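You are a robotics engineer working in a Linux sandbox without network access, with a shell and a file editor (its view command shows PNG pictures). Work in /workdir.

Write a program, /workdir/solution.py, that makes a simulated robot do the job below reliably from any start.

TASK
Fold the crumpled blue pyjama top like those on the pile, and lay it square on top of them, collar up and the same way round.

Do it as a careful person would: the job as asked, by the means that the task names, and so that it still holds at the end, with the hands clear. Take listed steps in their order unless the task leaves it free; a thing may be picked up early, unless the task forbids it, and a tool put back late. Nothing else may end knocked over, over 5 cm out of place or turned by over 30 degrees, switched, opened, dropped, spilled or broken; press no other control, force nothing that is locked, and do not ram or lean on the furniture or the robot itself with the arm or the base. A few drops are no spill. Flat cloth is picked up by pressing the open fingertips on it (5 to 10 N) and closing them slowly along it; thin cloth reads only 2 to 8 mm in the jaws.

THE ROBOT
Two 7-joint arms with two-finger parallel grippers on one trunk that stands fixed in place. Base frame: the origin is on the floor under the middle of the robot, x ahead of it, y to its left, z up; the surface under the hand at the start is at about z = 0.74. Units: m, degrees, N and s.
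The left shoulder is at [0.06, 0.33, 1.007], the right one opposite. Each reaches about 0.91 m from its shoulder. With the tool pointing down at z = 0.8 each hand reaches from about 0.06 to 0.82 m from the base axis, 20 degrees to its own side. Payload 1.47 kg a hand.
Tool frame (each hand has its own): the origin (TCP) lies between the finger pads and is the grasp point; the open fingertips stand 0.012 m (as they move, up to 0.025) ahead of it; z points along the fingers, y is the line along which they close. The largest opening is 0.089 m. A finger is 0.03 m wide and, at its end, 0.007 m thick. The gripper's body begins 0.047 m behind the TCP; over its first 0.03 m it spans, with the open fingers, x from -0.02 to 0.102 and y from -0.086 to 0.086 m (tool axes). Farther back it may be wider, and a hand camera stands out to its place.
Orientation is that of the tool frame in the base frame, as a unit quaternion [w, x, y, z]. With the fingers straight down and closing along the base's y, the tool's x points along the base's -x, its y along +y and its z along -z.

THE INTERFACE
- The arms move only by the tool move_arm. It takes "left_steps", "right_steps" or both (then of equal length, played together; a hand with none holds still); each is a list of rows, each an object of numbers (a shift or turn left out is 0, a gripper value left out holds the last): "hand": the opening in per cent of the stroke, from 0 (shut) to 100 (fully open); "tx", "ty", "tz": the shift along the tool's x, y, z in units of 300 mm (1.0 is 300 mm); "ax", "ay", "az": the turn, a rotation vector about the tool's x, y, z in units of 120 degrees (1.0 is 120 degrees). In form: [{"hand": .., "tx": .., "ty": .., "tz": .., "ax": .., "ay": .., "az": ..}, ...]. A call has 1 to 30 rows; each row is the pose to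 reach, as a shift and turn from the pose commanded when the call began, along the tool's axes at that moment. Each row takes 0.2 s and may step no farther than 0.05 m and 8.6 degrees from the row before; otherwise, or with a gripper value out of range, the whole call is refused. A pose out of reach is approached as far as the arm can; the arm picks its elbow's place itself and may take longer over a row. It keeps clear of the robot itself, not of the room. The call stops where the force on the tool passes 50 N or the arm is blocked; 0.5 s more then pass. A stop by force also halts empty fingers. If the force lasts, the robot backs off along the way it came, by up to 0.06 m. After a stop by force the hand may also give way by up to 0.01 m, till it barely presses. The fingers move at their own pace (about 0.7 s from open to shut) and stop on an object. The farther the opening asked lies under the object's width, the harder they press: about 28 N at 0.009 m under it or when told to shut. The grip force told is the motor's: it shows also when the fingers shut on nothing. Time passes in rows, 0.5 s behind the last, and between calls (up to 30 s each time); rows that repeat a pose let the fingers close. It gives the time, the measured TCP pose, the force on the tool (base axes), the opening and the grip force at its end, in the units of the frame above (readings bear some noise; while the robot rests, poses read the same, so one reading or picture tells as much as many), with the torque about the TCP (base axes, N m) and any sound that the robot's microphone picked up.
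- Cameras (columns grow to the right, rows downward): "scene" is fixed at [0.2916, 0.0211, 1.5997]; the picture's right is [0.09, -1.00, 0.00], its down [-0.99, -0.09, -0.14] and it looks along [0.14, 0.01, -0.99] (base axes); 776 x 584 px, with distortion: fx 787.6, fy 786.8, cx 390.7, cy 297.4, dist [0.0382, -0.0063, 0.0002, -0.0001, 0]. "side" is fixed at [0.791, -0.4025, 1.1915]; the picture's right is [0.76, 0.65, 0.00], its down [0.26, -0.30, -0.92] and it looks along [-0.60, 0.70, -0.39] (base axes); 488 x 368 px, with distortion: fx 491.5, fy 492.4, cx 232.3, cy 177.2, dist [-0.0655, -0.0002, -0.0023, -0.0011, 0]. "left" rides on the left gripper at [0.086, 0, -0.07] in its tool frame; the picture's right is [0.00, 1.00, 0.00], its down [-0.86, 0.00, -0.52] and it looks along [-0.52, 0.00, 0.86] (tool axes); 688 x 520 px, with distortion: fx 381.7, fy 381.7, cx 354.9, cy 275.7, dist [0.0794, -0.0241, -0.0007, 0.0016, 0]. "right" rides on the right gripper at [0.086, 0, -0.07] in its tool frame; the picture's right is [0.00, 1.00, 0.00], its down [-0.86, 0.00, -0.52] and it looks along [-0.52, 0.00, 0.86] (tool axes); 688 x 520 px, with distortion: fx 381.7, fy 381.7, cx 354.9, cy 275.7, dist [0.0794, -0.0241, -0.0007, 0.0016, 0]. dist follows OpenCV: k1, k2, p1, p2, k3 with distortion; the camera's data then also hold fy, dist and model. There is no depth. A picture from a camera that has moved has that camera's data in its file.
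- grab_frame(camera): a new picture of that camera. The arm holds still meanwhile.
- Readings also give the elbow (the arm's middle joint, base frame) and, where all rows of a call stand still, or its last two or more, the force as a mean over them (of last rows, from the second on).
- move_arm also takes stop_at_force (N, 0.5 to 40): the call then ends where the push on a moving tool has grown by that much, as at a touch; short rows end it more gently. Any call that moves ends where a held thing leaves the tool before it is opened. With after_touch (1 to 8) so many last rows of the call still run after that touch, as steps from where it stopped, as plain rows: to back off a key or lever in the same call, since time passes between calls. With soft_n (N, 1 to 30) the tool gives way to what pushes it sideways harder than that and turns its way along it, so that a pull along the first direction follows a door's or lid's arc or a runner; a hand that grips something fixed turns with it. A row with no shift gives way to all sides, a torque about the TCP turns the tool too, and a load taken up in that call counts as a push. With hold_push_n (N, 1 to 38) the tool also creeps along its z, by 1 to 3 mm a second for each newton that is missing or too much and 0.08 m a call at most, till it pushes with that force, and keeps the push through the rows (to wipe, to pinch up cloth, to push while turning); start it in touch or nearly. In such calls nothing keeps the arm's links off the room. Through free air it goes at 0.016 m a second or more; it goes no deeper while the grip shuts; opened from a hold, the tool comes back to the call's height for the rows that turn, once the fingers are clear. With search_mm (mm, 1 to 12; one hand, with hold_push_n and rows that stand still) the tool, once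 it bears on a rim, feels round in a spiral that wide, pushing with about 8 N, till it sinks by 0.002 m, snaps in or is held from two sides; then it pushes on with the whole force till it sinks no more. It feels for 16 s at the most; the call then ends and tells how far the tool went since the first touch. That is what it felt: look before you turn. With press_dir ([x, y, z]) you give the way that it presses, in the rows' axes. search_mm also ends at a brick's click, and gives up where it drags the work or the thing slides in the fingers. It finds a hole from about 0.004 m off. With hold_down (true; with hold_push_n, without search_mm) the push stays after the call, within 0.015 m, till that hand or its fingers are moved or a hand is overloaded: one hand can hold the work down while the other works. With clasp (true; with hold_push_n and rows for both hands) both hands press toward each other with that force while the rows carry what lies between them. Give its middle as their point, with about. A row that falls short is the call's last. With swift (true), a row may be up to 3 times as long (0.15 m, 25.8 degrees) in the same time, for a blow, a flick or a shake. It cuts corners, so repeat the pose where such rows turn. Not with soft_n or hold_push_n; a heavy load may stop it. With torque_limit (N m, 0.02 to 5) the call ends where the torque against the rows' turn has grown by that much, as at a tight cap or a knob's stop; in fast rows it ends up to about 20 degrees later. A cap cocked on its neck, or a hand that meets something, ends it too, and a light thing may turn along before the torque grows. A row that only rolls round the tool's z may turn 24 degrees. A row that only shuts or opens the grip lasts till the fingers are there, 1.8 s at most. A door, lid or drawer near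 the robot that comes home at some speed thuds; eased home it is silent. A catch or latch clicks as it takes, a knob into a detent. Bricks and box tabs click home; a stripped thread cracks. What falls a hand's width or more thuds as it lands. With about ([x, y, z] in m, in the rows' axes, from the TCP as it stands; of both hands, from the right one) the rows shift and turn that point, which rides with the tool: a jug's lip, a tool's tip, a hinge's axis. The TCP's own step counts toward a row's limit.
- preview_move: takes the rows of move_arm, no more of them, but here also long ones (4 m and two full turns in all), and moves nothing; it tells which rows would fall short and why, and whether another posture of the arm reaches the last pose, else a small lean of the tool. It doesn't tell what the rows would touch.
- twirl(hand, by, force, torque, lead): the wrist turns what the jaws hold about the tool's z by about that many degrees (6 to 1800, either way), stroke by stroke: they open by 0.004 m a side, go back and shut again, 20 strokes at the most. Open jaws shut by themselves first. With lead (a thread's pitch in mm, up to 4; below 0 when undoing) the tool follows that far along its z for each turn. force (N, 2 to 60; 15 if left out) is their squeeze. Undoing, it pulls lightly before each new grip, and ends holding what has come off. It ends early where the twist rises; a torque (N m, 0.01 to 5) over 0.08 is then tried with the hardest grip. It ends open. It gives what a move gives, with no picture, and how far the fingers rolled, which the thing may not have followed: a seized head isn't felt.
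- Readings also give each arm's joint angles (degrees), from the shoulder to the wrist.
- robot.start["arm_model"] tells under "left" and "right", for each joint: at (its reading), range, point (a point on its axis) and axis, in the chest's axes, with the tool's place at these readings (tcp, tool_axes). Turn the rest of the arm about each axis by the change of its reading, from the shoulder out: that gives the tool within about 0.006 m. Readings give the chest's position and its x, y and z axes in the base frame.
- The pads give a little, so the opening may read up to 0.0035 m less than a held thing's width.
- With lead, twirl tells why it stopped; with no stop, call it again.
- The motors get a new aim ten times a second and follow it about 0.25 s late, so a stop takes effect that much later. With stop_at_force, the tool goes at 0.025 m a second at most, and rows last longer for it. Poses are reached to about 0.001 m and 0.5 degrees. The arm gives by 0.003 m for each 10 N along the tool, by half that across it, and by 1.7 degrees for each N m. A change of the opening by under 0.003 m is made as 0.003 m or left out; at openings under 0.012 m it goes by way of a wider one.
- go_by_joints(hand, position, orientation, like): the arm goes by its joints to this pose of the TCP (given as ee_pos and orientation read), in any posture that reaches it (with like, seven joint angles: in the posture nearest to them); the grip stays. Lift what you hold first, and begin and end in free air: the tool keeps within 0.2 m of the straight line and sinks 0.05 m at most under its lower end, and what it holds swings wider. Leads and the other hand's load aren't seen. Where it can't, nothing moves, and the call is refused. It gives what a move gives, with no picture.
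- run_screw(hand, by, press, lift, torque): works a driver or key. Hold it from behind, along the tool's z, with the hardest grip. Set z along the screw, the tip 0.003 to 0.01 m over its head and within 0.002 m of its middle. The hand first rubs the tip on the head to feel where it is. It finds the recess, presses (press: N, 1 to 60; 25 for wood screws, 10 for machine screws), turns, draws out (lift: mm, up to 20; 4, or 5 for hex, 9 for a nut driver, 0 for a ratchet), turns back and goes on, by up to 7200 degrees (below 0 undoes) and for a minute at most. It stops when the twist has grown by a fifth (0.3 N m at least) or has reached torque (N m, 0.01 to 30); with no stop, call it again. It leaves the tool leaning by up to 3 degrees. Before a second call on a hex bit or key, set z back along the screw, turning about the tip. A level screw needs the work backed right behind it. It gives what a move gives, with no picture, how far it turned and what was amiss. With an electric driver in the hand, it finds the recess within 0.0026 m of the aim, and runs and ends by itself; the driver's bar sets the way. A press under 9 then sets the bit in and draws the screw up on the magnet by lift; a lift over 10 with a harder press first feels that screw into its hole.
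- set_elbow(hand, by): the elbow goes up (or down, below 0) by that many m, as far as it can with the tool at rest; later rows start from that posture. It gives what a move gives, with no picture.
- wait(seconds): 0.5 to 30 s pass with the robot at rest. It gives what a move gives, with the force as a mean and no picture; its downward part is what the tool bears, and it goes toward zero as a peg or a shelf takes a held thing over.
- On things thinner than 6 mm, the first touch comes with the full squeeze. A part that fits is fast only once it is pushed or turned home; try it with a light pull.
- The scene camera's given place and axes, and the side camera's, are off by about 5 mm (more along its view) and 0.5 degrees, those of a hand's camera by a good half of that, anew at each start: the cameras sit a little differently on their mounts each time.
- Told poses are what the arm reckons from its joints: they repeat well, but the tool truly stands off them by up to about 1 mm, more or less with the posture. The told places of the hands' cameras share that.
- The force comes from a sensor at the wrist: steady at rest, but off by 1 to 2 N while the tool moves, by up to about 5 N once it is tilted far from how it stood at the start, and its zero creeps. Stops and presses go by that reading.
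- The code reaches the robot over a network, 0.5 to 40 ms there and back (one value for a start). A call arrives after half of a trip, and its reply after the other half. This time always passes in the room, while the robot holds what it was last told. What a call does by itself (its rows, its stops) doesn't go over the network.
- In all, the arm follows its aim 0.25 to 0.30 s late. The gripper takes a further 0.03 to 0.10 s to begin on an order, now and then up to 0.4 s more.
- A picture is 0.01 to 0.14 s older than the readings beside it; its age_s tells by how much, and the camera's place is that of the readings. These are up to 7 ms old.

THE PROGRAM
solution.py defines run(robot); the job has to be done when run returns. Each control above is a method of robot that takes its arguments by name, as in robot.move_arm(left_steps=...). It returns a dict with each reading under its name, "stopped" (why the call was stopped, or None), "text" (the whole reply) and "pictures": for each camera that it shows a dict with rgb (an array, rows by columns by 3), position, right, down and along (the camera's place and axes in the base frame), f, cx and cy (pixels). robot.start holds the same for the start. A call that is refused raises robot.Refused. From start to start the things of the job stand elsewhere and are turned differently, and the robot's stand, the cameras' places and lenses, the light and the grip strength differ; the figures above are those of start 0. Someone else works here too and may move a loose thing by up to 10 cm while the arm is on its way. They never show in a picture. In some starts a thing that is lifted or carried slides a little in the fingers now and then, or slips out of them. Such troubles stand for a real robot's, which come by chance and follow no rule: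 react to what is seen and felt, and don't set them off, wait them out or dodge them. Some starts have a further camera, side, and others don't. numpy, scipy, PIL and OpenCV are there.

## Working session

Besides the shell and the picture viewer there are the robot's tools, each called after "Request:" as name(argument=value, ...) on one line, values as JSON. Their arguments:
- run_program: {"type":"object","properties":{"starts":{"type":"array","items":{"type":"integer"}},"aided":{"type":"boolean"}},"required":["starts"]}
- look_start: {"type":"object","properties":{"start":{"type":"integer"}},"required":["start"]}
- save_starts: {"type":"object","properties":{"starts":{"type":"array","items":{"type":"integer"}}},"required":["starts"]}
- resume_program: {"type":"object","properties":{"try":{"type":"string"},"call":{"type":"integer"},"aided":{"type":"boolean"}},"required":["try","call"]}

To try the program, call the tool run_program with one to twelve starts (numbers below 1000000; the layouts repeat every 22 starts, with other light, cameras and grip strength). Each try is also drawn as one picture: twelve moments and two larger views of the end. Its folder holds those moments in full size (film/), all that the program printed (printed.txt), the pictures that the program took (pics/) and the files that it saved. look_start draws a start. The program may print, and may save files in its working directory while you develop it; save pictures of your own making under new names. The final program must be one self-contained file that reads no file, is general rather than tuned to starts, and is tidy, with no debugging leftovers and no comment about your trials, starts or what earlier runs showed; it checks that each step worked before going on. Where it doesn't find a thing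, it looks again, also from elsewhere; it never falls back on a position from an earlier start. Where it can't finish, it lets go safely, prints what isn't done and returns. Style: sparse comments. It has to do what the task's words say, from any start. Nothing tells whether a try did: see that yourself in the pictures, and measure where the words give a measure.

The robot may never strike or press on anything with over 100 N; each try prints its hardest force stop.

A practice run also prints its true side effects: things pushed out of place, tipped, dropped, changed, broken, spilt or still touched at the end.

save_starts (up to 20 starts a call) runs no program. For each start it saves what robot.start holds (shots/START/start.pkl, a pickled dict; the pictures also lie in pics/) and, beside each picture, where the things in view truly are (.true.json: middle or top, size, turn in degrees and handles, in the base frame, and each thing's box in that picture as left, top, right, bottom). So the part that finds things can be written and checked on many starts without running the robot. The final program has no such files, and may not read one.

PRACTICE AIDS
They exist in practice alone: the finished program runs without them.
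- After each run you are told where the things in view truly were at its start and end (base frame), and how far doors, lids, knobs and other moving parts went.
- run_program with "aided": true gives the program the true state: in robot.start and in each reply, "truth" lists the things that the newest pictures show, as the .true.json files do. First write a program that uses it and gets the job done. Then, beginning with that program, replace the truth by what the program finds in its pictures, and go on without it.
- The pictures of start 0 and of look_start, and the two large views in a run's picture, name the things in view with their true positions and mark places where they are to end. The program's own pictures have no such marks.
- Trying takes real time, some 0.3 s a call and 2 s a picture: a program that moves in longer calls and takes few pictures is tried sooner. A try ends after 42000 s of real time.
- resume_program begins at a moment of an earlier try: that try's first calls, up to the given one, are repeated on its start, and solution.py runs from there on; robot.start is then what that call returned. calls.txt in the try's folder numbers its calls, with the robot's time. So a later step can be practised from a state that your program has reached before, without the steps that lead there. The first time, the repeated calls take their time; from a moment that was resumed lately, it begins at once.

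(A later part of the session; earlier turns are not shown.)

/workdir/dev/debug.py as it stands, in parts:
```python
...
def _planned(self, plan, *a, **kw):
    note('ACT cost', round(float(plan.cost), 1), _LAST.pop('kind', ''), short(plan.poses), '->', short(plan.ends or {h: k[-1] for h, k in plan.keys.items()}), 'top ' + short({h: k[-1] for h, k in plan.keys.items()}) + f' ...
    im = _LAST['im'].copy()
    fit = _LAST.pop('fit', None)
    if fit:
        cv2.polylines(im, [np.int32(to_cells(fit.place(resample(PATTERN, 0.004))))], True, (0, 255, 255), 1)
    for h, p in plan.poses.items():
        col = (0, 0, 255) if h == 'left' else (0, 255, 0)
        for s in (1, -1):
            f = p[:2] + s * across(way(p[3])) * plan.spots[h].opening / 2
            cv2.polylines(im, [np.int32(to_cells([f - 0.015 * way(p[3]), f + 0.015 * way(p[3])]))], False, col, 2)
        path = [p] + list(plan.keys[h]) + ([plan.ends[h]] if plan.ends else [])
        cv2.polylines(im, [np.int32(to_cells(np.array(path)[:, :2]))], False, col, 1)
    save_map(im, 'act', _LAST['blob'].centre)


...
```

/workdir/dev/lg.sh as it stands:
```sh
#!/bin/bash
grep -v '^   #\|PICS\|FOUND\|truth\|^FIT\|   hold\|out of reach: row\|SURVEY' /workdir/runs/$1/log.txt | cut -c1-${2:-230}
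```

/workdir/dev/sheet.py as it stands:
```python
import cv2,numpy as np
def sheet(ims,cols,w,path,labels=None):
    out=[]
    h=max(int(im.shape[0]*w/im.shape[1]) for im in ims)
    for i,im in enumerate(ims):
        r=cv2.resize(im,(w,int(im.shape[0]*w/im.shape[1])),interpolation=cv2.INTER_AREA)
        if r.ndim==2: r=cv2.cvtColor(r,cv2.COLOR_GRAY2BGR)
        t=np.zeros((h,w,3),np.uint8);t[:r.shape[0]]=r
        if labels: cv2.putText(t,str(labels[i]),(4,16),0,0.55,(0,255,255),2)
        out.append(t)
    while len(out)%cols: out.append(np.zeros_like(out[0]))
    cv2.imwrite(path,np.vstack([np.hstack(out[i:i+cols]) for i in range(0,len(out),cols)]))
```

```bash
cd /workdir; for s in 44 45 51 53; do echo "=== $s"; dev/lg.sh 017_start$s 170 | grep -v "^BOX.*w 0.17[2-6] l 0.2[01].* fill 0.9[67] spill 0.00[345]$" | sed 's/ keys [0-9]//; s/ACT cost/A/'; done
```

```text
=== 44
SHIFT 0.0
A 0.2 strip L(0.464,0.176 12 0,0) -> L(0.322,-0.128 12 23,19)  on -140 r168
A 18.4 ends L(0.641,0.136 -65 0,-0) R(0.321,-0.115 -30 0,0) -> L(0.770,0.219 -34 3,-0) R(0.613,-0.214 2 -28,10)  on -20 r611
A 22.2 hem1+cuff1 L(0.526,0.166 -91 0,-0) R(0.460,-0.140 -61 0,0) -> L(0.690,0.175 -71 -11,-1) R(0.733,-0.124 -40 -1,2)  on -3 r1082
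READY foldable True rough 5.4 corners [0.026, 0.006, 0.038, -0.007] neck 0.008 hem 0.006
FLAT at call 78
A 0.7 fold L(0.433,0.208 62 0,0) R(0.314,-0.014 77 0,0) -> L(0.542,0.178 62 -39,9) R(0.557,-0.072 77 -34,8)  on -13 r1982
A 0.8  L(0.687,0.193 -87 0,-0) R(0.744,-0.131 78 1,5) -> L(0.592,0.209 -87 17,-4) R(0.493,-0.077 78 20,-3)  on 168 r2317
BOX centre [0.545, 0.022] axis -95.9 w 0.153 l 0.442 fill 0.97 spill 0.019
STRIP at call 107
A 8.0  L(0.614,0.224 24 -18,-8) R(0.507,0.235 39 19,16) -> L(0.583,-0.152 24 -19,-28) R(0.481,-0.138 39 24,-13)  on -96 r2572
BOX centre [0.526, -0.084] axis -104.3 w 0.166 l 0.211 fill 0.96 spill 0.012
BUNDLE at call 124
SHIFT 0.0
   shape fault 1.03
A 5.1  L(0.492,0.028 -14 4,-26) R(0.610,-0.002 -29 -22,12) -> L(0.352,-0.258 -88 31,-13) R(0.356,-0.380 -103 14,30) top L(0.594,-0.259 -88 24,-19) R(0.597,-0.363 -
BOX centre [0.45, -0.316] axis 4.4 w 0.173 l 0.241 fill 0.94 spill 0.008
   shape fault 0.93
   place fault 0.95 off [0.001, -0.0] 2.6 out [0.014, 0.004] in [-0.005, 0.01] motif [-0.013, 0.006]
DONE
RETURNED {'name': 'folded green pyjama top', 'centre': [0.451, -0.315, 0.771], 'size': [0.189, 0.229, 0.021], 'yaw': -89.0, 'tilt': 0, 'foot_top_z': [0.761, 0.782]} {'nam
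END 258.6 {'name': 'blue pyjama top', 'centre': [0.437, -0.315, 0.799], 'corners': [[0.557, -0.396, 0.792], [0.544, -0.218, 0.787], [0.352, -0.251, 0.803], [0.333, -0.393
=== 45
SHIFT 0.0
A 0.2 strip L(0.722,0.238 41 0,0) -> L(0.403,0.084 41 19,23)  on -130 r167
A 31.5 ends L(0.619,0.406 -33 0,-0) R(0.395,0.081 -22 0,0) -> L(0.744,0.547 -9 3,1) R(0.664,0.094 3 6,4)  on -10 r742
A 60.5 hem1+hem-1 L(0.461,0.465 83 0,0) R(0.424,0.202 83 0,0) -> L(0.790,0.276 71 6,-0) R(0.707,0.041 71 10,1)  on -20 r1548
A 64.1 hem-1+cuff-1 L(0.446,0.057 -12 5,-1) R(0.703,0.027 152 9,-5) -> L(0.774,0.389 -109 4,-4) R(0.715,0.152 55 38,-1)  on -7 r2437
READY foldable True rough 444.1 corners [0.023, 0.016, 0.066, 0.0] neck 0.034 hem 0.061
A 62.6 hem1+cuff1 L(0.786,0.415 -43 7,-7) R(0.757,0.130 31 26,16) -> L(0.771,0.428 -51 4,-6) R(0.703,0.160 23 19,15)  on -7 r2920
READY foldable True rough 0.6 corners [0.026, 0.016, 0.006, 0.0] neck 0.005 hem 0.003
FLAT at call 117
A 0.6 fold L(0.373,0.444 91 0,0) R(0.434,0.139 91 0,0) -> L(0.582,0.447 91 -35,-0) R(0.531,0.140 91 -13,2)  on 1 r3426
A 2.1  L(0.779,0.414 74 3,10) R(0.706,0.157 59 13,22) -> L(0.568,0.420 74 15,8) R(0.611,0.167 59 23,19)  on 179 r3656
BOX centre [0.573, 0.322] axis 88.2 w 0.160 l 0.428 fill 0.96 spill 0.007
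STRIP at call 145
A 6.7  L(0.617,0.120 -2 -20,1) R(0.514,0.123 28 22,12) -> L(0.625,0.374 -2 -21,-39) R(0.513,0.365 28 26,21)  on 88 r3905
BOX centre [0.558, 0.325] axis 90.0 w 0.165 l 0.219 fill 0.96 spill 0.006
BUNDLE at call 163
BOX centre [0.549, -0.064] axis 2.6 w 0.172 l 0.210 fill 0.95 spill 0.003
SHIFT 0.0
   shape fault 0.72
A 8.8  L(0.618,0.222 0 -5,-0) R(0.497,0.222 -30 19,13) -> L(0.448,-0.008 93 24,-3) R(0.454,-0.129 63 7,21) top L(0.697,-0.008 93 17,-9) R(0.701,-0.106 63 -1,25) wr
BOX centre [0.532, -0.071] axis -0.1 w 0.179 l 0.218 fill 0.94 spill 0.007
   shape fault 0.62
   place fault 1.32 off [-0.017, -0.006] -2.7 out [0.02, 0.009] in [0.023, 0.012] motif [0.012, 0.009]
   shape fault 0.62
SET DOWN <run_path>.Trouble: the folded top is out of reach
A 0.8 strip L(0.635,-0.149 2 15,1) -> L(0.403,0.084 2 28,16)  on -130 r4998
A 31.4 ends L(0.541,0.451 -6 0,-0) R(0.387,0.087 -9 0,0) -> L(0.744,0.547 7 3,1) R(0.664,0.094 4 6,4)  on -10 r5437
A 0.2 strip L(0.483,0.432 53 0,0) -> L(0.403,0.084 53 19,23)  on -130 r5755
A 31.5 ends L(0.642,0.434 -29 0,-0) R(0.394,0.089 -23 0,0) -> L(0.744,0.547 -3 3,1) R(0.664,0.094 3 6,4)  on -10 r6034
A 59.7 hem1+cuff1 L(0.488,0.262 106 0,0) R(0.666,0.118 23 9,4) -> L(0.785,0.414 27 6,1) R(0.651,0.163 -57 19,1)  on -17 r6342
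A 38.4 ends L(0.388,0.411 76 0,0) R(0.719,0.167 54 18,24) -> L(0.744,0.547 13 3,1) R(0.664,0.094 -10 6,4)  on -10 r6776
A 84.4 hem-1+cuff-1 L(0.515,0.302 97 0,0) R(0.659,0.143 13 15,3) -> L(0.811,0.404 30 11,-3) R(0.690,0.141 -54 26,-2)  on -17 r7248
A 131.1 cuff1+cuff-1 L(0.791,0.382 -62 10,-18) R(0.378,0.356 116 -9,18) -> L(0.590,0.603 -6 26,-5) R(0.388,0.259 172 15,-14)  on 150 r7845
SET DOWN <run_path>.GiveUp: time
RETURNED {'name': 'folded green pyjama top', 'centre': [0.551, -0.065, 0.771], 'size': [0.189, 0.229, 0.021], 'yaw': -89.0, 'tilt': 0, 'foot_top_z': [0.761, 0.782]} {'nam
END 594.9 {'name': 'blue pyjama top', 'centre': [0.614, 0.303, 0.748], 'corners': [[0.811, 0.392, 0.75], [0.541, 0.479, 0.742], [0.352, 0.356, 0.744], [0.765, 0.138, 0.75
=== 51
SHIFT 0.0
A 0.2 strip L(0.667,0.081 9 0,0) -> L(0.473,-0.059 9 15,26)  on -120 r164
A 30.1 ends L(0.656,0.273 -29 0,-0) R(0.460,-0.049 -43 0,0) -> L(0.743,0.390 2 -4,1) R(0.743,-0.070 -12 6,2)  on -0 r727
A 60.2 hem1+hem-1 L(0.473,0.261 78 0,0) R(0.492,-0.008 93 0,0) -> L(0.855,0.197 42 23,-9) R(0.724,-0.019 57 5,3)  on -30 r2276
A 51.7 hem-1+cuff-1 L(0.455,0.065 -24 0,0) R(0.713,-0.027 -9 5,-1) -> L(0.818,0.245 -106 13,-2) R(0.768,-0.014 -90 20,-4)  on -7 r2651
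READY foldable True rough 43.8 corners [0.017, 0.04, 0.054, 0.0] neck 0.01 hem 0.031
A 62.7 hem1+cuff1 L(0.836,0.273 -19 14,-5) R(0.809,-0.027 43 18,17) -> L(0.807,0.255 -23 9,-5) R(0.758,-0.026 38 6,19)  on -7 r3087
READY foldable True rough 2.5 corners [0.026, 0.041, 0.01, 0.0] neck 0.007 hem 0.001
FLAT at call 115
A 0.7 fold L(0.425,0.262 -75 0,0) R(0.495,-0.048 90 0,0) -> L(0.628,0.267 -75 -28,-1) R(0.592,-0.047 90 -24,1)  on 0 r3592
A 1.9  L(0.805,0.260 -61 7,-13) R(0.762,-0.024 74 5,19) -> L(0.657,0.253 -61 19,-13) R(0.666,-0.018 74 19,18)  on 179 r3913
BOX centre [0.637, 0.141] axis 88.9 w 0.167 l 0.430 fill 0.95 spill 0.005
STRIP at call 143
A 10.3  L(0.574,-0.060 -181 25,-0) R(0.685,-0.062 -31 -9,5) -> L(0.577,0.138 -165 15,-12) R(0.697,0.123 -31 5,25)  on 89 r4153
BOX centre [0.656, 0.092] axis 87.1 w 0.173 l 0.222 fill 0.93 spill 0.003
BUNDLE at call 160
SHIFT 0.0
   shape fault 0.51
A 28.0  L(0.715,-0.016 -63 16,-31) R(0.587,-0.010 -18 23,5) -> L(0.539,0.223 0 13,-12) R(0.474,0.111 45 9,22) top L(0.777,0.084 0 17,-16) R(0.713,-0.026 45 11,23) 
BOX centre [0.579, 0.14] axis -27.7 w 0.196 l 0.242 fill 0.92 spill 0.006
   shape fault 0.94
A 1.7  L(0.513,0.261 62 14,-24) R(0.442,0.127 62 28,2) -> L(0.486,-0.137 92 23,-14) R(0.491,-0.289 92 16,18) top L(0.759,-0.133 92 39,-16) R(0.763,-0.276 92 12,18)
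SET DOWN <run_path>.Trouble: the cloth is not in the fingers
BOX centre [0.583, 0.14] axis -26.3 w 0.195 l 0.247 fill 0.91 spill 0.005
   shape fault 1.16
A 1.7  L(0.511,0.259 64 13,-29) R(0.444,0.124 64 26,-2) -> L(0.484,-0.138 92 14,-20) R(0.489,-0.288 92 16,13) top L(0.761,-0.134 92 36,-23) R(0.765,-0.275 92 13,13
SET DOWN <run_path>.Trouble: the cloth is not in the fingers
BOX centre [0.588, 0.138] axis -23.6 w 0.196 l 0.247 fill 0.90 spill 0.006
   shape fault 1.15
A 1.7  L(0.511,0.255 66 14,-28) R(0.450,0.115 66 26,-0) -> L(0.484,-0.137 92 15,-20) R(0.489,-0.289 92 16,11) top L(0.761,-0.133 92 36,-23) R(0.765,-0.276 92 13,12
SET DOWN <run_path>.Trouble: the cloth is not in the fingers
BOX centre [0.592, 0.137] axis -20.8 w 0.197 l 0.250 fill 0.89 spill 0.005
   shape fault 1.28
A 1.9  L(0.508,0.251 69 14,-32) R(0.454,0.108 69 24,-4) -> L(0.483,-0.137 92 12,-23) R(0.487,-0.289 92 16,8) top L(0.762,-0.133 92 34,-25) R(0.767,-0.276 92 14,8) 
SET DOWN <run_path>.Trouble: the cloth is not in the fingers
BOX centre [0.596, 0.137] axis -19.2 w 0.197 l 0.251 fill 0.89 spill 0.005
   shape fault 1.33
A 2.2  L(0.508,0.248 71 6,-18) R(0.458,0.104 71 28,6) -> L(0.482,-0.137 92 22,-14) R(0.487,-0.290 92 15,19) top L(0.763,-0.133 92 40,-17) R(0.767,-0.276 92 13,19) 
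SET DOWN <run_path>.Trouble: the cloth is not in the fingers
BOX centre [0.598, 0.137] axis -17.0 w 0.195 l 0.249 fill 0.90 spill 0.006
   shape fault 1.23
A 2.3  L(0.507,0.243 73 6,-23) R(0.463,0.099 73 26,3) -> L(0.483,-0.138 92 14,-20) R(0.488,-0.289 92 16,13) top L(0.762,-0.134 92 36,-23) R(0.766,-0.275 92 14,13) 
SET DOWN <run_path>.Trouble: the cloth is not in the fingers
BOX centre [0.6, 0.135] axis -17.2 w 0.198 l 0.249 fill 0.89 spill 0.007
SET DOWN <run_path>.Trouble: the top does not lie neatly on the pile
A 0.2 strip L(0.674,0.037 13 0,0) -> L(0.473,-0.059 13 15,26)  on -120 r6456
A 29.9 ends L(0.542,0.325 15 0,0) R(0.480,-0.052 7 0,0) -> L(0.743,0.390 25 -4,1) R(0.743,-0.070 16 6,2)  on -0 r6821
A 64.1 hem1+cuff1 L(0.511,0.261 -75 0,0) R(0.548,-0.026 -45 0,0) -> L(0.724,0.291 -69 -8,-1) R(0.792,0.020 -38 25,5)  on 7 r7246
READY foldable True rough 0.0 corners [0.006, 0.0, 0.021, 0.013] neck 0.006 hem 0.006
FLAT at call 372
A 0.7 fold L(0.463,0.325 72 0,0) R(0.425,-0.007 87 0,0) -> L(0.559,0.315 72 -40,2) R(0.543,-0.014 87 -32,4)  on -3 r7791
SET DOWN <run_path>.GiveUp: time
RETURNED {'name': 'folded green pyjama top', 'centre': [0.601, -0.215, 0.771], 'size': [0.189, 0.229, 0.021], 'yaw': -89.0, 'tilt': 0, 'foot_top_z': [0.761, 0.782]} {'nam
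END 573.4 {'name': 'blue pyjama top', 'centre': [0.588, 0.111, 0.743], 'corners': [[0.739, 0.317, 0.749], [0.447, 0.348, 0.742], [0.391, -0.017, 0.735], [0.798, -0.017, 0
=== 53
SHIFT 0.36
A 0.1 strip R(0.720,-0.374 43 0,0) -> R(0.507,0.216 43 4,-2)  on 110 r181
A 31.6 ends L(0.495,0.219 27 0,0) R(0.668,-0.121 32 0,0) -> L(0.714,0.166 10 -7,-2) R(0.794,-0.287 15 6,1)  on 10 r746
A 1.4 strip R(0.820,-0.183 61 12,22) -> R(0.507,0.216 61 26,-17)  on 110 r1555
A 36.2 ends L(0.502,0.208 29 0,0) R(0.616,-0.087 27 0,0) -> L(0.763,0.166 18 4,-1) R(0.836,-0.248 16 17,2)  on 10 r2210
A 0.5 strip L(0.754,0.169 16 5,1) -> L(0.695,0.236 16 -6,-30)  on 70 r2659
A 31.5 ends L(0.692,0.230 2 0,0) R(0.627,-0.203 -32 0,0) -> L(0.714,0.166 20 -7,-2) R(0.794,-0.287 -13 6,1)  on 10 r2986
A 56.6 hem1+cuff1 L(0.579,-0.242 -43 11,-10) R(0.774,-0.284 37 8,6) -> L(0.776,0.214 -117 4,-13) R(0.797,-0.071 -37 19,-1)  on 13 r3406
READY foldable True rough 710.4 corners [0.023, 0.015, 0.043, 0.0] neck 0.046 hem 0.018
A 59.4 hem1+cuff1 L(0.779,0.222 -42 4,-3) R(0.824,-0.076 47 17,18) -> L(0.757,0.211 -46 1,-6) R(0.779,-0.078 43 8,15)  on 13 r3925
READY foldable True rough 0.0 corners [0.02, 0.012, 0.012, 0.0] neck 0.002 hem 0.002
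FLAT at call 171
A 0.8 fold L(0.466,0.015 -70 2,-5) R(0.538,-0.174 -55 0,0) -> L(0.558,0.048 -70 -35,-21) R(0.627,-0.136 -55 -20,-5)  on 20 r4388
A 0.1  L(0.470,0.050 -69 0,0) -> L(0.561,0.084 -69 -37,-14)  on 21 r4593
A 1.6  L(0.766,0.202 -71 2,-5) R(0.781,-0.106 -41 15,-13) -> L(0.567,0.134 -71 19,2) R(0.694,-0.145 -41 28,-9)  on -161 r4926
BOX centre [0.605, 0.038] axis 104.0 w 0.151 l 0.425 fill 0.95 spill 0.013
STRIP at call 214
A 21.6  L(0.622,-0.164 -1 40,-1) R(0.700,-0.144 119 -10,17) -> L(0.553,0.133 -1 42,33) R(0.634,0.147 119 -9,29)  on 104 r5254
BOX centre [0.6, 0.099] axis 105.0 w 0.170 l 0.217 fill 0.92 spill 0.006
BUNDLE at call 231
SHIFT 0.36
   shape fault 0.58
SLID [0.599, -0.666] 0.36
SHIFT 0.0
A 20.1  L(0.687,0.016 -15 0,0) R(0.566,-0.017 -30 13,12) -> L(0.506,0.130 40 12,-10) R(0.463,0.012 25 12,11) top L(0.758,0.031 40 16,-16) R(0.720,-0.073 25 6,17) w
SET DOWN <run_path>.Trouble: the cloth is not in the fingers
BOX centre [0.603, 0.103] axis 105.3 w 0.172 l 0.217 fill 0.92 spill 0.008
   shape fault 0.64
A 12.2  L(0.692,0.021 0 0,0) R(0.568,-0.013 -15 15,18) -> L(0.475,-0.250 81 32,1) R(0.488,-0.378 66 19,24) top L(0.722,-0.233 81 56,-12) R(0.733,-0.344 66 7,22) wr
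       ['the left forearm leant on something, up to 89 N', 'hardest press of base, trunk or arm so far: 87 N']
SET DOWN <run_path>.Trouble: stopped in row 13 (left hand): the arm was blocked (forearm on something outside); the commanded pose is now the measured one
       ['hardest press of base, trunk or arm so far: 87 N']
A 0.3 strip R(0.672,-0.375 42 0,0) -> R(0.423,0.216 42 20,-22)  on 130 r6484
       ['the left forearm leant on something, up to 73 N', 'hardest press of base, trunk or arm so far: 87 N']
SET DOWN <run_path>.Trouble: stopped in row 10 (left hand): the arm was blocked (forearm on something outside); the commanded pose is now the measured one
       ['hardest press of base, trunk or arm so far: 87 N']
A 0.3 strip R(0.674,-0.372 47 0,0) -> R(0.423,0.216 47 20,-22)  on 130 r6510
       ['the left forearm leant on something, up to 32 N', 'hardest press of base, trunk or arm so far: 87 N']
SET DOWN <run_path>.Trouble: stopped in row 10 (left hand): the arm was blocked (forearm on something outside); the commanded pose is now the measured one
       ['the left forearm leant on something, up to 11 N', 'hardest press of base, trunk or arm so far: 87 N']
A 0.4 strip R(0.683,-0.354 71 0,0) -> R(0.423,0.216 71 20,-22)  on 130 r6535
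       ['the left forearm leant on something, up to 35 N', 'hardest press of base, trunk or arm so far: 87 N']
SET DOWN <run_path>.Trouble: stopped in row 10 (left hand): the arm was blocked (forearm on something outside); the commanded pose is now the measured one
       ['the left forearm leant on something, up to 9 N', 'hardest press of base, trunk or arm so far: 87 N']
A 0.5 strip R(0.670,-0.258 -28 0,-0) -> R(0.423,0.216 -28 20,-22)  on 130 r6560
       ['the left forearm leant on something, up to 41 N', 'hardest press of base, trunk or arm so far: 87 N']
SET DOWN <run_path>.Trouble: stopped in row 10 (left hand): the arm was blocked (forearm on something outside); the commanded pose is now the measured one
       ['hardest press of base, trunk or arm so far: 87 N']
A 0.4 strip R(0.676,-0.273 85 0,0) -> R(0.423,0.216 85 20,-22)  on 130 r6585
       ['the left forearm leant on something, up to 19 N', 'hardest press of base, trunk or arm so far: 87 N']
SET DOWN <run_path>.Trouble: stopped in row 10 (left hand): the arm was blocked (forearm on something outside); the commanded pose is now the measured one
       ['the left forearm leant on something, up to 10 N', 'hardest press of base, trunk or arm so far: 87 N']
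A 0.5 strip R(0.672,-0.262 -38 0,-0) -> R(0.423,0.216 -38 20,-22)  on 130 r6612
       ['the left forearm leant on something, up to 30 N', 'hardest press of base, trunk or arm so far: 87 N']
SET DOWN <run_path>.Trouble: stopped in row 10 (left hand): the arm was blocked (forearm on something outside); the commanded pose is now the measured one
       ['the left forearm leant on something, up to 5 N', 'hardest press of base, trunk or arm so far: 87 N']
A 0.5 strip R(0.670,-0.259 -29 0,-0) -> R(0.423,0.216 -29 20,-22)  on 130 r6636
       ['the left forearm leant on something, up to 35 N', 'hardest press of base, trunk or arm so far: 87 N']
SET DOWN <run_path>.Trouble: stopped in row 10 (left hand): the arm was blocked (forearm on something outside); the commanded pose is now the measured one
       ['hardest press of base, trunk or arm so far: 87 N']
A 0.4 strip R(0.682,-0.355 69 0,0) -> R(0.423,0.216 69 20,-22)  on 130 r6660
       ['the left forearm leant on something, up to 37 N', 'hardest press of base, trunk or arm so far: 87 N']
       ['the left forearm leant on something, up to 39 N', 'hardest press of base, trunk or arm so far: 87 N']
       ['the left forearm leant on something, up to 23 N', 'hardest press of base, trunk or arm so far: 87 N']
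       ['the left forearm leant on something, up to 24 N', 'hardest press of base, trunk or arm so far: 87 N']
       ['the left forearm leant on something, up to 24 N', 'hardest press of base, trunk or arm so far: 87 N']
       ['the left forearm leant on something, up to 22 N', 'hardest press of base, trunk or arm so far: 87 N']
       ['the left forearm leant on something, up to 23 N', 'hardest press of base, trunk or arm so far: 87 N']
       ['the left forearm leant on something, up to 23 N', 'hardest press of base, trunk or arm so far: 87 N']
       ['the left forearm leant on something, up to 23 N', 'hardest press of base, trunk or arm so far: 87 N']
       ['the left forearm leant on something, up to 26 N', 'hardest press of base, trunk or arm so far: 87 N']
       ['the left forearm leant on something, up to 26 N', 'hardest press of base, trunk or arm so far: 87 N']
       ['the left forearm leant on something, up to 21 N', 'hardest press of base, trunk or arm so far: 87 N']
       ['the left forearm leant on something, up to 40 N', 'hardest press of base, trunk or arm so far: 87 N']
A 46.2 ends L(0.429,0.192 23 0,0) R(0.699,-0.127 48 0,0) -> L(0.729,0.266 -8 -7,-2) R(0.809,-0.187 17 12,2)  on 10 r7025
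       ['hardest press of base, trunk or arm so far: 87 N']
       ['hardest press of base, trunk or arm so far: 87 N']
       ['hardest press of base, trunk or arm so far: 87 N']
       ['hardest press of base, trunk or arm so far: 87 N']
       ['hardest press of base, trunk or arm so far: 87 N']
       ['hardest press of base, trunk or arm so far: 87 N']
       ['hardest press of base, trunk or arm so far: 87 N']
       ['hardest press of base, trunk or arm so far: 87 N']
       ['hardest press of base, trunk or arm so far: 87 N']
SET DOWN <run_path>.Trouble: the cloth is not in the fingers
       ['hardest press of base, trunk or arm so far: 87 N']
       ['hardest press of base, trunk or arm so far: 87 N']
       ['hardest press of base, trunk or arm so far: 87 N']
       ['hardest press of base, trunk or arm so far: 87 N']
       ['hardest press of base, trunk or arm so far: 87 N']
A 0.3 strip R(0.435,0.005 80 0,0) -> R(0.423,0.216 80 20,-22)  on 130 r7602
SET DOWN <run_path>.GiveUp: time
       ['hardest press of base, trunk or arm so far: 87 N']
       ['hardest press of base, trunk or arm so far: 87 N']
       ['hardest press of base, trunk or arm so far: 87 N']
       ['hardest press of base, trunk or arm so far: 87 N']
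       ['hardest press of base, trunk or arm so far: 87 N']
SLID [0.579, -0.304] -0.362
       ['hardest press of base, trunk or arm so far: 87 N']
       ['hardest press of base, trunk or arm so far: 87 N']
       ['hardest press of base, trunk or arm so far: 87 N']
RETURNED {'name': 'folded green pyjama top', 'centre': [0.588, -0.656, 0.771], 'size': [0.189, 0.229, 0.021], 'yaw': -89.0, 'tilt': 0, 'foot_top_z': [0.761, 0.782]} {'nam
END 628.5 {'name': 'blue pyjama top', 'centre': [0.592, 0.034, 0.764], 'corners': [[0.697, 0.014, 0.765], [0.682, 0.123, 0.744], [0.407, 0.007, 0.742], [0.445, -0.047, 0.
```

```bash
cd /workdir; cat > dev/lg.sh <<'E'
#!/bin/bash
grep -v '^   #\|PICS\|FOUND\|truth\|^FIT\|   hold\|out of reach: row\|SURVEY\|^RETURNED\|^END\|^SHIFT 0.0$\|\[.hardest press' /workdir/runs/$1/log.txt | grep -v "^BOX.*w 0.17[2-6] l 0.2[01].* fill 0.9[67] spill 0.00[345]$" | sed 's/ keys [0-9]//; s/ACT cost/A/; s/<run_path>.//; s/READY foldable/R/; s/BOX centre/B/' | cut -c1-${2:-170}
E
dev/lg.sh 017_start54 170;  dev/lg.sh 017_start55 150 | head -60; dev/lg.sh 017_start55 150 | tail -n +60 | cut -c1-60 | sort | uniq -c | sort -rn | head -8
```

```text
A 0.1 strip L(0.407,0.050 14 0,0) -> L(0.389,0.459 14 15,-26)  on 120 r178
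A 34.0 ends L(0.382,0.442 42 0,0) R(0.639,0.105 55 3,4) -> L(0.662,0.526 15 -15,-1) R(0.742,0.073 28 20,7)  on 10 r730
A 0.2 strip L(0.510,0.227 -59 0,0) -> L(0.389,0.459 -59 15,-26)  on 120 r1307
A 33.9 ends L(0.377,0.458 44 0,0) R(0.597,0.134 21 0,0) -> L(0.662,0.526 20 -15,-1) R(0.742,0.073 -3 20,6)  on 10 r1953
A 75.9 cuff1+cuff-1 L(0.435,0.335 67 0,0) R(0.698,0.110 18 14,5) -> L(0.383,0.492 3 16,-8) R(0.280,0.082 -46 26,-16)  on 160 r2427
A 68.4 hem-1+cuff-1 L(0.303,0.069 -30 0,0) R(0.597,0.072 14 0,0) -> L(0.760,0.381 -130 -0,1) R(0.717,0.107 -86 24,0)  on -7 r2866
SET DOWN Trouble: stopped in row 15 (left hand): the force on the tool passed its limit at 50 N (the readings are from after the stop); the commanded pose is now the meas
A 0.1 strip L(0.506,0.071 -28 0,0) -> L(0.389,0.459 -28 15,-26)  on 120 r3366
A 43.7 ends L(0.386,0.458 24 0,0) R(0.724,0.178 31 26,16) -> L(0.662,0.526 -17 -15,-1) R(0.742,0.073 -9 26,-2)  on 10 r3660
A 94.8 cuff1+cuff-1 L(0.432,0.330 64 0,0) R(0.696,0.096 5 15,1) -> L(0.753,0.381 5 -2,1) R(0.679,-0.017 -54 2,-8)  on -10 r4071
SET DOWN Trouble: stopped in row 6 (left hand): the arm was blocked; the commanded pose is now the measured one
A 0.2 strip L(0.399,0.118 -51 0,0) -> L(0.389,0.459 -51 15,-26)  on 120 r4515
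A 34.8 ends L(0.383,0.453 36 0,0) R(0.666,0.152 49 10,11) -> L(0.662,0.526 2 -15,-1) R(0.742,0.073 16 20,7)  on 10 r4949
A 66.3 hem-1+cuff-1 L(0.480,0.383 100 0,0) R(0.557,0.081 115 0,0) -> L(0.384,0.397 68 8,-2) R(0.294,0.111 84 30,-4)  on 173 r5425
A 67.8 hem-1+cuff-1 L(0.629,0.418 101 -0,0) R(0.727,0.154 55 17,25) -> L(0.362,0.389 63 9,-3) R(0.283,0.129 18 29,5)  on 173 r5799
R True rough 12.4 corners [0.026, 0.029, 0.042, 0.005] neck 0.006 hem 0.019
FLAT at call 289
A 0.5 fold L(0.340,0.398 74 0,0) R(0.263,0.093 89 0,0) -> L(0.437,0.393 74 -40,0) R(0.449,0.091 89 -35,0)  on -1 r6235
A 1.1  L(0.591,0.346 76 0,0) R(0.671,0.116 76 4,15) -> L(0.494,0.349 76 12,0) R(0.434,0.117 76 14,14)  on -179 r6407
B [0.452, 0.205] axis -93.3 w 0.167 l 0.419 fill 0.97 spill 0.013
STRIP at call 319
A 6.1  L(0.517,0.398 -3 -15,1) R(0.412,0.404 42 22,20) -> L(0.497,0.041 -3 -15,1) R(0.404,0.062 42 21,-1)  on -93 r6671
B [0.45, 0.097] axis -91.1 w 0.177 l 0.202 fill 0.96 spill 0.008
BUNDLE at call 337
   shape fault 1.12
A 17.4  L(0.385,0.193 44 13,1) R(0.518,0.190 -1 -5,0) -> L(0.435,0.306 -45 11,-13) R(0.435,0.174 -90 30,5) top L(0.690,0.292 -45 -1,-15) R(0.690,0.188 -90 36,11) wrench 1
B [0.508, 0.268] axis 13.5 w 0.193 l 0.231 fill 0.92 spill 0.007
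   shape fault 0.61
A 3.1  L(0.384,0.315 -77 5,-19) R(0.419,0.170 -77 22,10) -> L(0.296,-0.294 -88 27,-20) R(0.301,-0.443 -88 8,11) top L(0.557,-0.292 -88 18,-24) R(0.561,-0.429 -88 -0,11) w
SET DOWN GiveUp: time
B [0.599, -0.065] axis 2.1 w 0.175 l 0.214 fill 0.95 spill 0.003
A 0.4 strip L(0.721,0.220 -98 -0,0) -> L(0.423,0.044 -98 19,23)  on -130 r170
A 36.3 ends L(0.652,0.353 -20 0,-0) R(0.429,0.038 -15 0,0) -> L(0.741,0.550 16 2,2) R(0.741,0.090 21 21,7)  on -0 r705
A 69.6 hem1+hem-1 L(0.509,0.445 90 0,0) R(0.510,0.186 90 0,0) -> L(0.823,0.291 70 14,-2) R(0.741,0.064 70 23,0)  on -20 r1482
A 84.5 cuff1+cuff-1 L(0.597,0.482 -11 0,-0) R(0.450,0.068 -13 0,0) -> L(0.786,0.523 -1 11,1) R(0.715,0.115 -3 25,-0)  on -10 r2166
A 73.4 hem1+hem-1 L(0.522,0.504 80 0,0) R(0.475,0.233 80 0,0) -> L(0.832,0.299 69 15,-2) R(0.742,0.056 69 22,-1)  on -20 r2597
A 65.1 hem-1+cuff-1 L(0.440,0.107 107 0,0) R(0.752,0.043 166 24,-6) -> L(0.795,0.387 9 7,1) R(0.693,0.102 68 35,-18)  on -17 r2992
R True rough 6.9 corners [0.02, 0.026, 0.036, 0.006] neck 0.01 hem 0.006
FLAT at call 137
A 0.4 fold L(0.421,0.428 81 0,0) R(0.449,0.195 81 0,0) -> L(0.639,0.393 81 -25,5) R(0.545,0.180 81 -6,6)  on -9 r3493
A 1.8  L(0.822,0.387 50 13,15) R(0.697,0.100 65 6,14) -> L(0.645,0.428 50 18,14) R(0.603,0.122 65 30,7)  on 170 r3743
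B [0.609, 0.302] axis 76.5 w 0.170 l 0.420 fill 0.94 spill 0.005
STRIP at call 165
A 8.3  L(0.620,0.097 1 -20,-1) R(0.518,0.122 31 17,10) -> L(0.656,0.264 1 -22,-31) R(0.544,0.282 31 19,9)  on 76 r4002
B [0.599, 0.242] axis 77.3 w 0.170 l 0.230 fill 0.97 spill 0.005
BUNDLE at call 181
   shape fault 0.62
A 7.7  L(0.636,0.123 2 -20,-1) R(0.513,0.150 -28 11,21) -> L(0.493,-0.006 107 8,-24) R(0.497,-0.132 77 13,18) top L(0.753,-0.009 107 18,-27) R(0.756,-
B [0.595, -0.068] axis 3.4 w 0.185 l 0.246 fill 0.95 spill 0.003
   shape fault 0.98
   place fault 1.15 off [-0.004, -0.002] 1.4 out [0.017, 0.007] in [-0.004, 0.004] motif [0.005, 0.024]
   shape fault 0.98
SET DOWN Trouble: the folded top is out of reach
A 14.3 strip R(0.423,-1.079 -60 15,-26) -> R(0.453,0.416 -60 3,40)  on 130 r5018
SET DOWN Trouble: the cloth is not in the fingers
A 77.2 strip R(0.762,-0.828 -38 32,-24) -> R(0.453,0.416 -38 4,39)  on 130 r5151
SET DOWN Trouble: the cloth is not in the fingers
A 14.3 strip R(0.423,-1.079 -60 15,-26) -> R(0.453,0.416 -60 3,40)  on 130 r5283
SET DOWN Trouble: the cloth is not in the fingers
A 14.3 strip R(0.423,-1.079 -60 15,-26) -> R(0.453,0.416 -60 3,40)  on 130 r5415
SET DOWN Trouble: the cloth is not in the fingers
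A 14.3 strip R(0.423,-1.079 -60 15,-26) -> R(0.453,0.416 -60 3,40)  on 130 r5507
SET DOWN Trouble: the cloth is not in the fingers
A 14.3 strip R(0.423,-1.079 -60 15,-26) -> R(0.453,0.416 -60 3,40)  on 130 r5620
SET DOWN Trouble: the cloth is not in the fingers
A 14.3 strip R(0.423,-1.079 -60 15,-26) -> R(0.453,0.416 -60 3,40)  on 130 r5734
SET DOWN Trouble: the cloth is not in the fingers
A 5.5 strip R(0.423,-0.916 31 0,0) -> R(0.453,0.416 31 1,42)  on 130 r5825
SET DOWN Trouble: the cloth is not in the fingers
A 14.3 strip R(0.423,-1.079 -60 15,-26) -> R(0.453,0.416 -60 3,40)  on 130 r5948
SET DOWN Trouble: the cloth is not in the fingers
A 14.3 strip R(0.423,-1.079 -60 15,-26) -> R(0.453,0.416 -60 3,40)  on 130 r6058
SET DOWN Trouble: the cloth is not in the fingers
A 14.3 strip R(0.423,-1.079 -60 15,-26) -> R(0.453,0.416 -60 3,40)  on 130 r6158
SET DOWN Trouble: the cloth is not in the fingers
A 5.5 strip R(0.422,-0.912 33 0,0) -> R(0.453,0.416 33 1,42)  on 130 r6258
SET DOWN Trouble: the cloth is not in the fingers
A 18.3 strip R(0.728,-0.842 -24 32,-14) -> R(0.453,0.416 -24 14,34)  on 130 r6341
SET DOWN Trouble: the cloth is not in the fingers
A 5.5 strip R(0.423,-0.920 31 0,0) -> R(0.453,0.416 31 1,42)  on 130 r6425
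SET DOWN Trouble: the cloth is not in the fingers
A 75.9 strip R(0.757,-0.831 -30 35,-20) -> R(0.453,0.416 -30 13,34)  on 130 r6552
SET DOWN Trouble: the cloth is not in the fingers
A 5.4 strip R(0.441,-0.909 14 0,0) -> R(0.453,0.416 14 1,42)  on 130 r6658
SET DOWN Trouble: the cloth is not in the fingers
A 14.3 strip R(0.423,-1.079 -60 15,-26) -> R(0.453,0.416 -60 3,40)  on 130 r6771
SET DOWN Trouble: the cloth is not in the fingers
A 77.8 strip R(0.762,-0.832 -34 33,-22) -> R(0.453,0.416 -34 9,37)  on 130 r6892
SET DOWN Trouble: the cloth is not in the fingers
A 78.1 strip R(0.762,-0.832 -35 33,-23) -> R(0.453,0.416 -35 8,37)  on 130 r7007
      5 SET DOWN Trouble: the cloth is not in the fingers
      4 A 14.3 strip R(0.423,-1.079 -60 15,-26) -> R(0.453,0.416 -60
      1 SET DOWN GiveUp: time
      1 A 78.1 strip R(0.762,-0.832 -35 33,-23) -> R(0.453,0.416 -35
      1 A 77.0 strip R(0.761,-0.830 -28 35,-19) -> R(0.453,0.416 -28
```

```bash
cd /workdir; cat > dev/acts.py <<'E'
"""acts.py OUT half run:n,n,... run:n ... : enlarged act maps (n = index of the ACT, 0-based, may be negative)"""
import sys,glob,re,cv2,numpy as np
sys.path.insert(0,'/workdir/dev')
from sheet import sheet
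ims,labs=[],[]; h=int(sys.argv[2])
for a in sys.argv[3:]:
    r,ns=a.split(':'); fs=sorted(glob.glob(f'/workdir/runs/{r}/m*_act.png'),key=lambda f:int(re.findall(r'/m(\d+)_',f)[0]))
    for n in map(int,ns.split(',')):
        im=cv2.imread(fs[n]); m=(im[...,0].astype(int)-im[...,2]>15)&(im[...,0].astype(int)-im[...,1]>8); m=cv2.erode(np.uint8(m),np.ones((7,7)))>0
        c=np.median(np.argwhere(m),0).astype(int) if m.any() else np.array(im.shape[:2])//2
        im=cv2.copyMakeBorder(im,h,h,h,h,0)[c[0]:c[0]+2*h,c[1]:c[1]+2*h]
        ims.append(cv2.resize(im,(400,400),interpolation=cv2.INTER_CUBIC)); labs.append(r.split('t')[-1]+f' act{n}')
sheet(ims,min(4,len(ims)),370,sys.argv[1],labs)
E
python dev/acts.py view/a.png 95 017_start51:8,9,10,14 017_start53:12,13 017_start45:8 017_start54:-1; grep -n "ACT" runs/017_start51/log.txt | sed -n '9,11p' | cut -c1-250; awk '/^ACT/{n++} n==10' runs/017_start51/log.txt | cut -c1-200 | head -14;  awk '/^ACT/{n++} n==13' runs/017_start53/log.txt | cut -c1-200 | head -14
```

```text
198:ACT cost 28.0  L(0.715,-0.016 -63 16,-31) R(0.587,-0.010 -18 23,5) -> L(0.539,0.223 0 13,-12) R(0.474,0.111 45 9,22) top L(0.777,0.084 0 17,-16) R(0.713,-0.026 45 11,23) wrench 23 on 150 keys 5 r4537
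223:ACT cost 1.7  L(0.513,0.261 62 14,-24) R(0.442,0.127 62 28,2) -> L(0.486,-0.137 92 23,-14) R(0.491,-0.289 92 16,18) top L(0.759,-0.133 92 39,-16) R(0.763,-0.276 92 12,18) wrench 4 on -178 keys 5 r5130
246:ACT cost 1.7  L(0.511,0.259 64 13,-29) R(0.444,0.124 64 26,-2) -> L(0.484,-0.138 92 14,-20) R(0.489,-0.288 92 16,13) top L(0.761,-0.134 92 36,-23) R(0.765,-0.275 92 13,13) wrench 4 on -178 keys 5 r5430
ACT cost 1.7  L(0.513,0.261 62 14,-24) R(0.442,0.127 62 28,2) -> L(0.486,-0.137 92 23,-14) R(0.491,-0.289 92 16,18) top L(0.759,-0.133 92 39,-16) R(0.763,-0.276 92 12,18) wrench 4 on -178 keys 5 r5130
   #193 320.7s r5135 go_b0 L [0.464, 0.01, 1.067] F[1.0, 1.2, -0.9] g88.9 q[25, -9, 19, 118, -22, 50, 56] 
   #194 324.6s r5147 move13 L [0.506, 0.271, 0.887] F[1.5, 1.6, -1.0] g49.9 q[21, -3, -22, 140, 43, 37, 27] R [0.43, 0.125, 0.887] F[-0.5, 0.3, -0.1] g49.9 q[11, 25, 50, 113, -62, 47, 36] 
   #195 326.5s r5152 go_b0 L [0.506, 0.271, 0.886] F[1.6, 1.5, -0.8] g49.9 q[6, -3, -6, 140, 44, 37, 26] 
   #196 329.4s r5161 go_b0 R [0.43, 0.124, 0.887] F[-0.2, 0.2, -0.2] g49.9 q[77, 18, -23, 116, -29, 30, 17] 
   #197 330.4s r5165 move2 L [0.506, 0.272, 0.837] F[1.6, 1.6, -0.9] g49.9 q[7, 3, -5, 141, 52, 30, 18] R [0.431, 0.125, 0.836] F[-0.5, 0.0, -0.4] g49.9 q[76, 24, -22, 116, -30, 26, 20] 
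   #198 331.6s r5181 move3 L [0.508, 0.272, 0.776] F[1.4, 1.3, -0.4] g49.9 q[6, 14, -4, 137, 60, 28, 10] R [0.43, 0.126, 0.776] F[-0.6, -0.1, 0.1] g49.9 q[77, 33, -24, 115, -32, 18, 26] 
   #199 332.3s r5198 move1 L [0.508, 0.272, 0.775] F[-2.1, 1.6, 6.5] g50.4 q[6, 14, -4, 137, 60, 28, 10] R [0.429, 0.127, 0.775] F[-2.1, -0.4, 3.9] g50.4 q[76, 33, -23, 115, -32, 18, 26] 
   #200 333.0s r5215 move1 L [0.508, 0.272, 0.775] F[-1.8, 1.6, 6.2] g50.4 q[6, 14, -4, 137, 60, 28, 10] R [0.428, 0.128, 0.774] F[-2.1, 0.6, 4.3] g50.4 q[76, 33, -23, 115, -31, 18, 25] 
   #201 333.7s r5232 move1 L [0.508, 0.272, 0.775] F[-2.1, 1.6, 6.3] g50.4 q[6, 14, -4, 137, 60, 28, 10] R [0.428, 0.129, 0.773] F[-3.1, 0.5, 4.8] g50.7 q[76, 33, -23, 115, -31, 18, 25] 
   #202 335.3s r5272 move5 L [0.529, 0.262, 0.769] F[1.5, 1.3, -0.7] g0.0 q[7, 18, -3, 133, 60, 28, 11] R [0.449, 0.114, 0.768] F[-1.8, 1.1, 4.1] g4.7 q[73, 34, -23, 115, -32, 16, 23] 
SET DOWN <run_path>.Trouble: the cloth is not in the fingers
   #203 336.3s r5312 move2 L [0.529, 0.262, 0.829] F[1.6, 1.4, -0.7] g49.9 q[9, 9, -6, 134, 48, 33, 24] 
PICS before release 205
ACT cost 20.1  L(0.687,0.016 -15 0,0) R(0.566,-0.017 -30 13,12) -> L(0.506,0.130 40 12,-10) R(0.463,0.012 25 12,11) top L(0.758,0.031 40 16,-16) R(0.720,-0.073 25 6,17) wrench 12 on 160 keys 5 r5721
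   #251 439.4s r5740 move12 L [0.687, 0.02, 0.882] F[-0.1, 0.2, 0.0] g49.6 q[30, 52, -10, 54, 11, 71, 6] R [0.559, -0.023, 0.883] F[-0.5, 0.3, -0.4] g50.0 q[15, 16, 15, 120, -2, 22, 62] 
   #252 440.5s r5742 move2 L [0.686, 0.016, 0.833] F[0.0, 0.3, 0.1] g49.6 q[31, 57, -10, 51, 9, 70, 7] R [0.56, -0.022, 0.832] F[0.1, 0.2, -0.3] g50.0 q[16, 23, 14, 117, -3, 23, 62] 
   #253 441.8s r5759 move3 L [0.687, 0.016, 0.773] F[-0.4, 0.3, 2.3] g49.6 q[31, 62, -10, 53, 9, 65, 7] R [0.56, -0.022, 0.773] F[0.1, 0.5, 0.9] g50.0 q[18, 31, 12, 117, -5, 15, 63] 
   #254 442.5s r5777 move1 L [0.687, 0.015, 0.772] F[-0.7, 0.4, 3.7] g50.0 q[31, 62, -10, 53, 9, 65, 7] R [0.56, -0.022, 0.772] F[-1.0, 0.0, 2.9] g50.0 q[18, 31, 12, 117, -5, 15, 63] 
   #255 443.3s r5793 move1 L [0.688, 0.015, 0.772] F[-1.3, 0.7, 4.9] g50.0 q[31, 63, -10, 52, 9, 65, 7] R [0.56, -0.022, 0.772] F[-1.6, -0.7, 5.1] g50.4 q[18, 31, 12, 117, -5, 15, 63] 
   #256 444.1s r5808 move1 L [0.688, 0.015, 0.771] F[-1.5, 0.9, 5.8] g50.0 q[31, 63, -10, 52, 9, 65, 7] R [0.56, -0.022, 0.772] F[-2.3, -1.3, 6.8] g50.4 q[18, 31, 12, 117, -5, 15, 63] 
   #257 445.6s r5866 move5 L [0.694, 0.038, 0.774] F[-0.9, -0.9, 4.1] g0.8 q[30, 61, -10, 56, 9, 63, 5] R [0.574, -0.002, 0.774] F[-1.9, -2.1, 11.1] g8.0 q[20, 33, 11, 112, -6, 16, 63] 
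SET DOWN <run_path>.Trouble: the cloth is not in the fingers
   #258 447.9s r5972 move2 L [0.694, 0.039, 0.83] F[0.1, 0.4, 0.0] g50.0 q[29, 57, -10, 53, 9, 70, 6] 
PICS before release 260
   #261 452.3s r6087 move6 R [0.573, -0.0, 0.865] F[0.1, 0.5, -0.4] g26.8 q[18, 23, 14, 110, -2, 29, 63] 
   #262 455.0s r6095 move11 R [0.462, -0.35, 1.186] F[-0.3, 0.5, -0.3] g26.8 q[-1, -10, 0, 91, 0, 98, -2] 
   #263 457.6s r6103 move9 L [0.481, 0.201, 1.071] F[-0.2, 0.1, 0.0] g88.8 q[40, -17, -16, 120, -16, 65, 30] 
```

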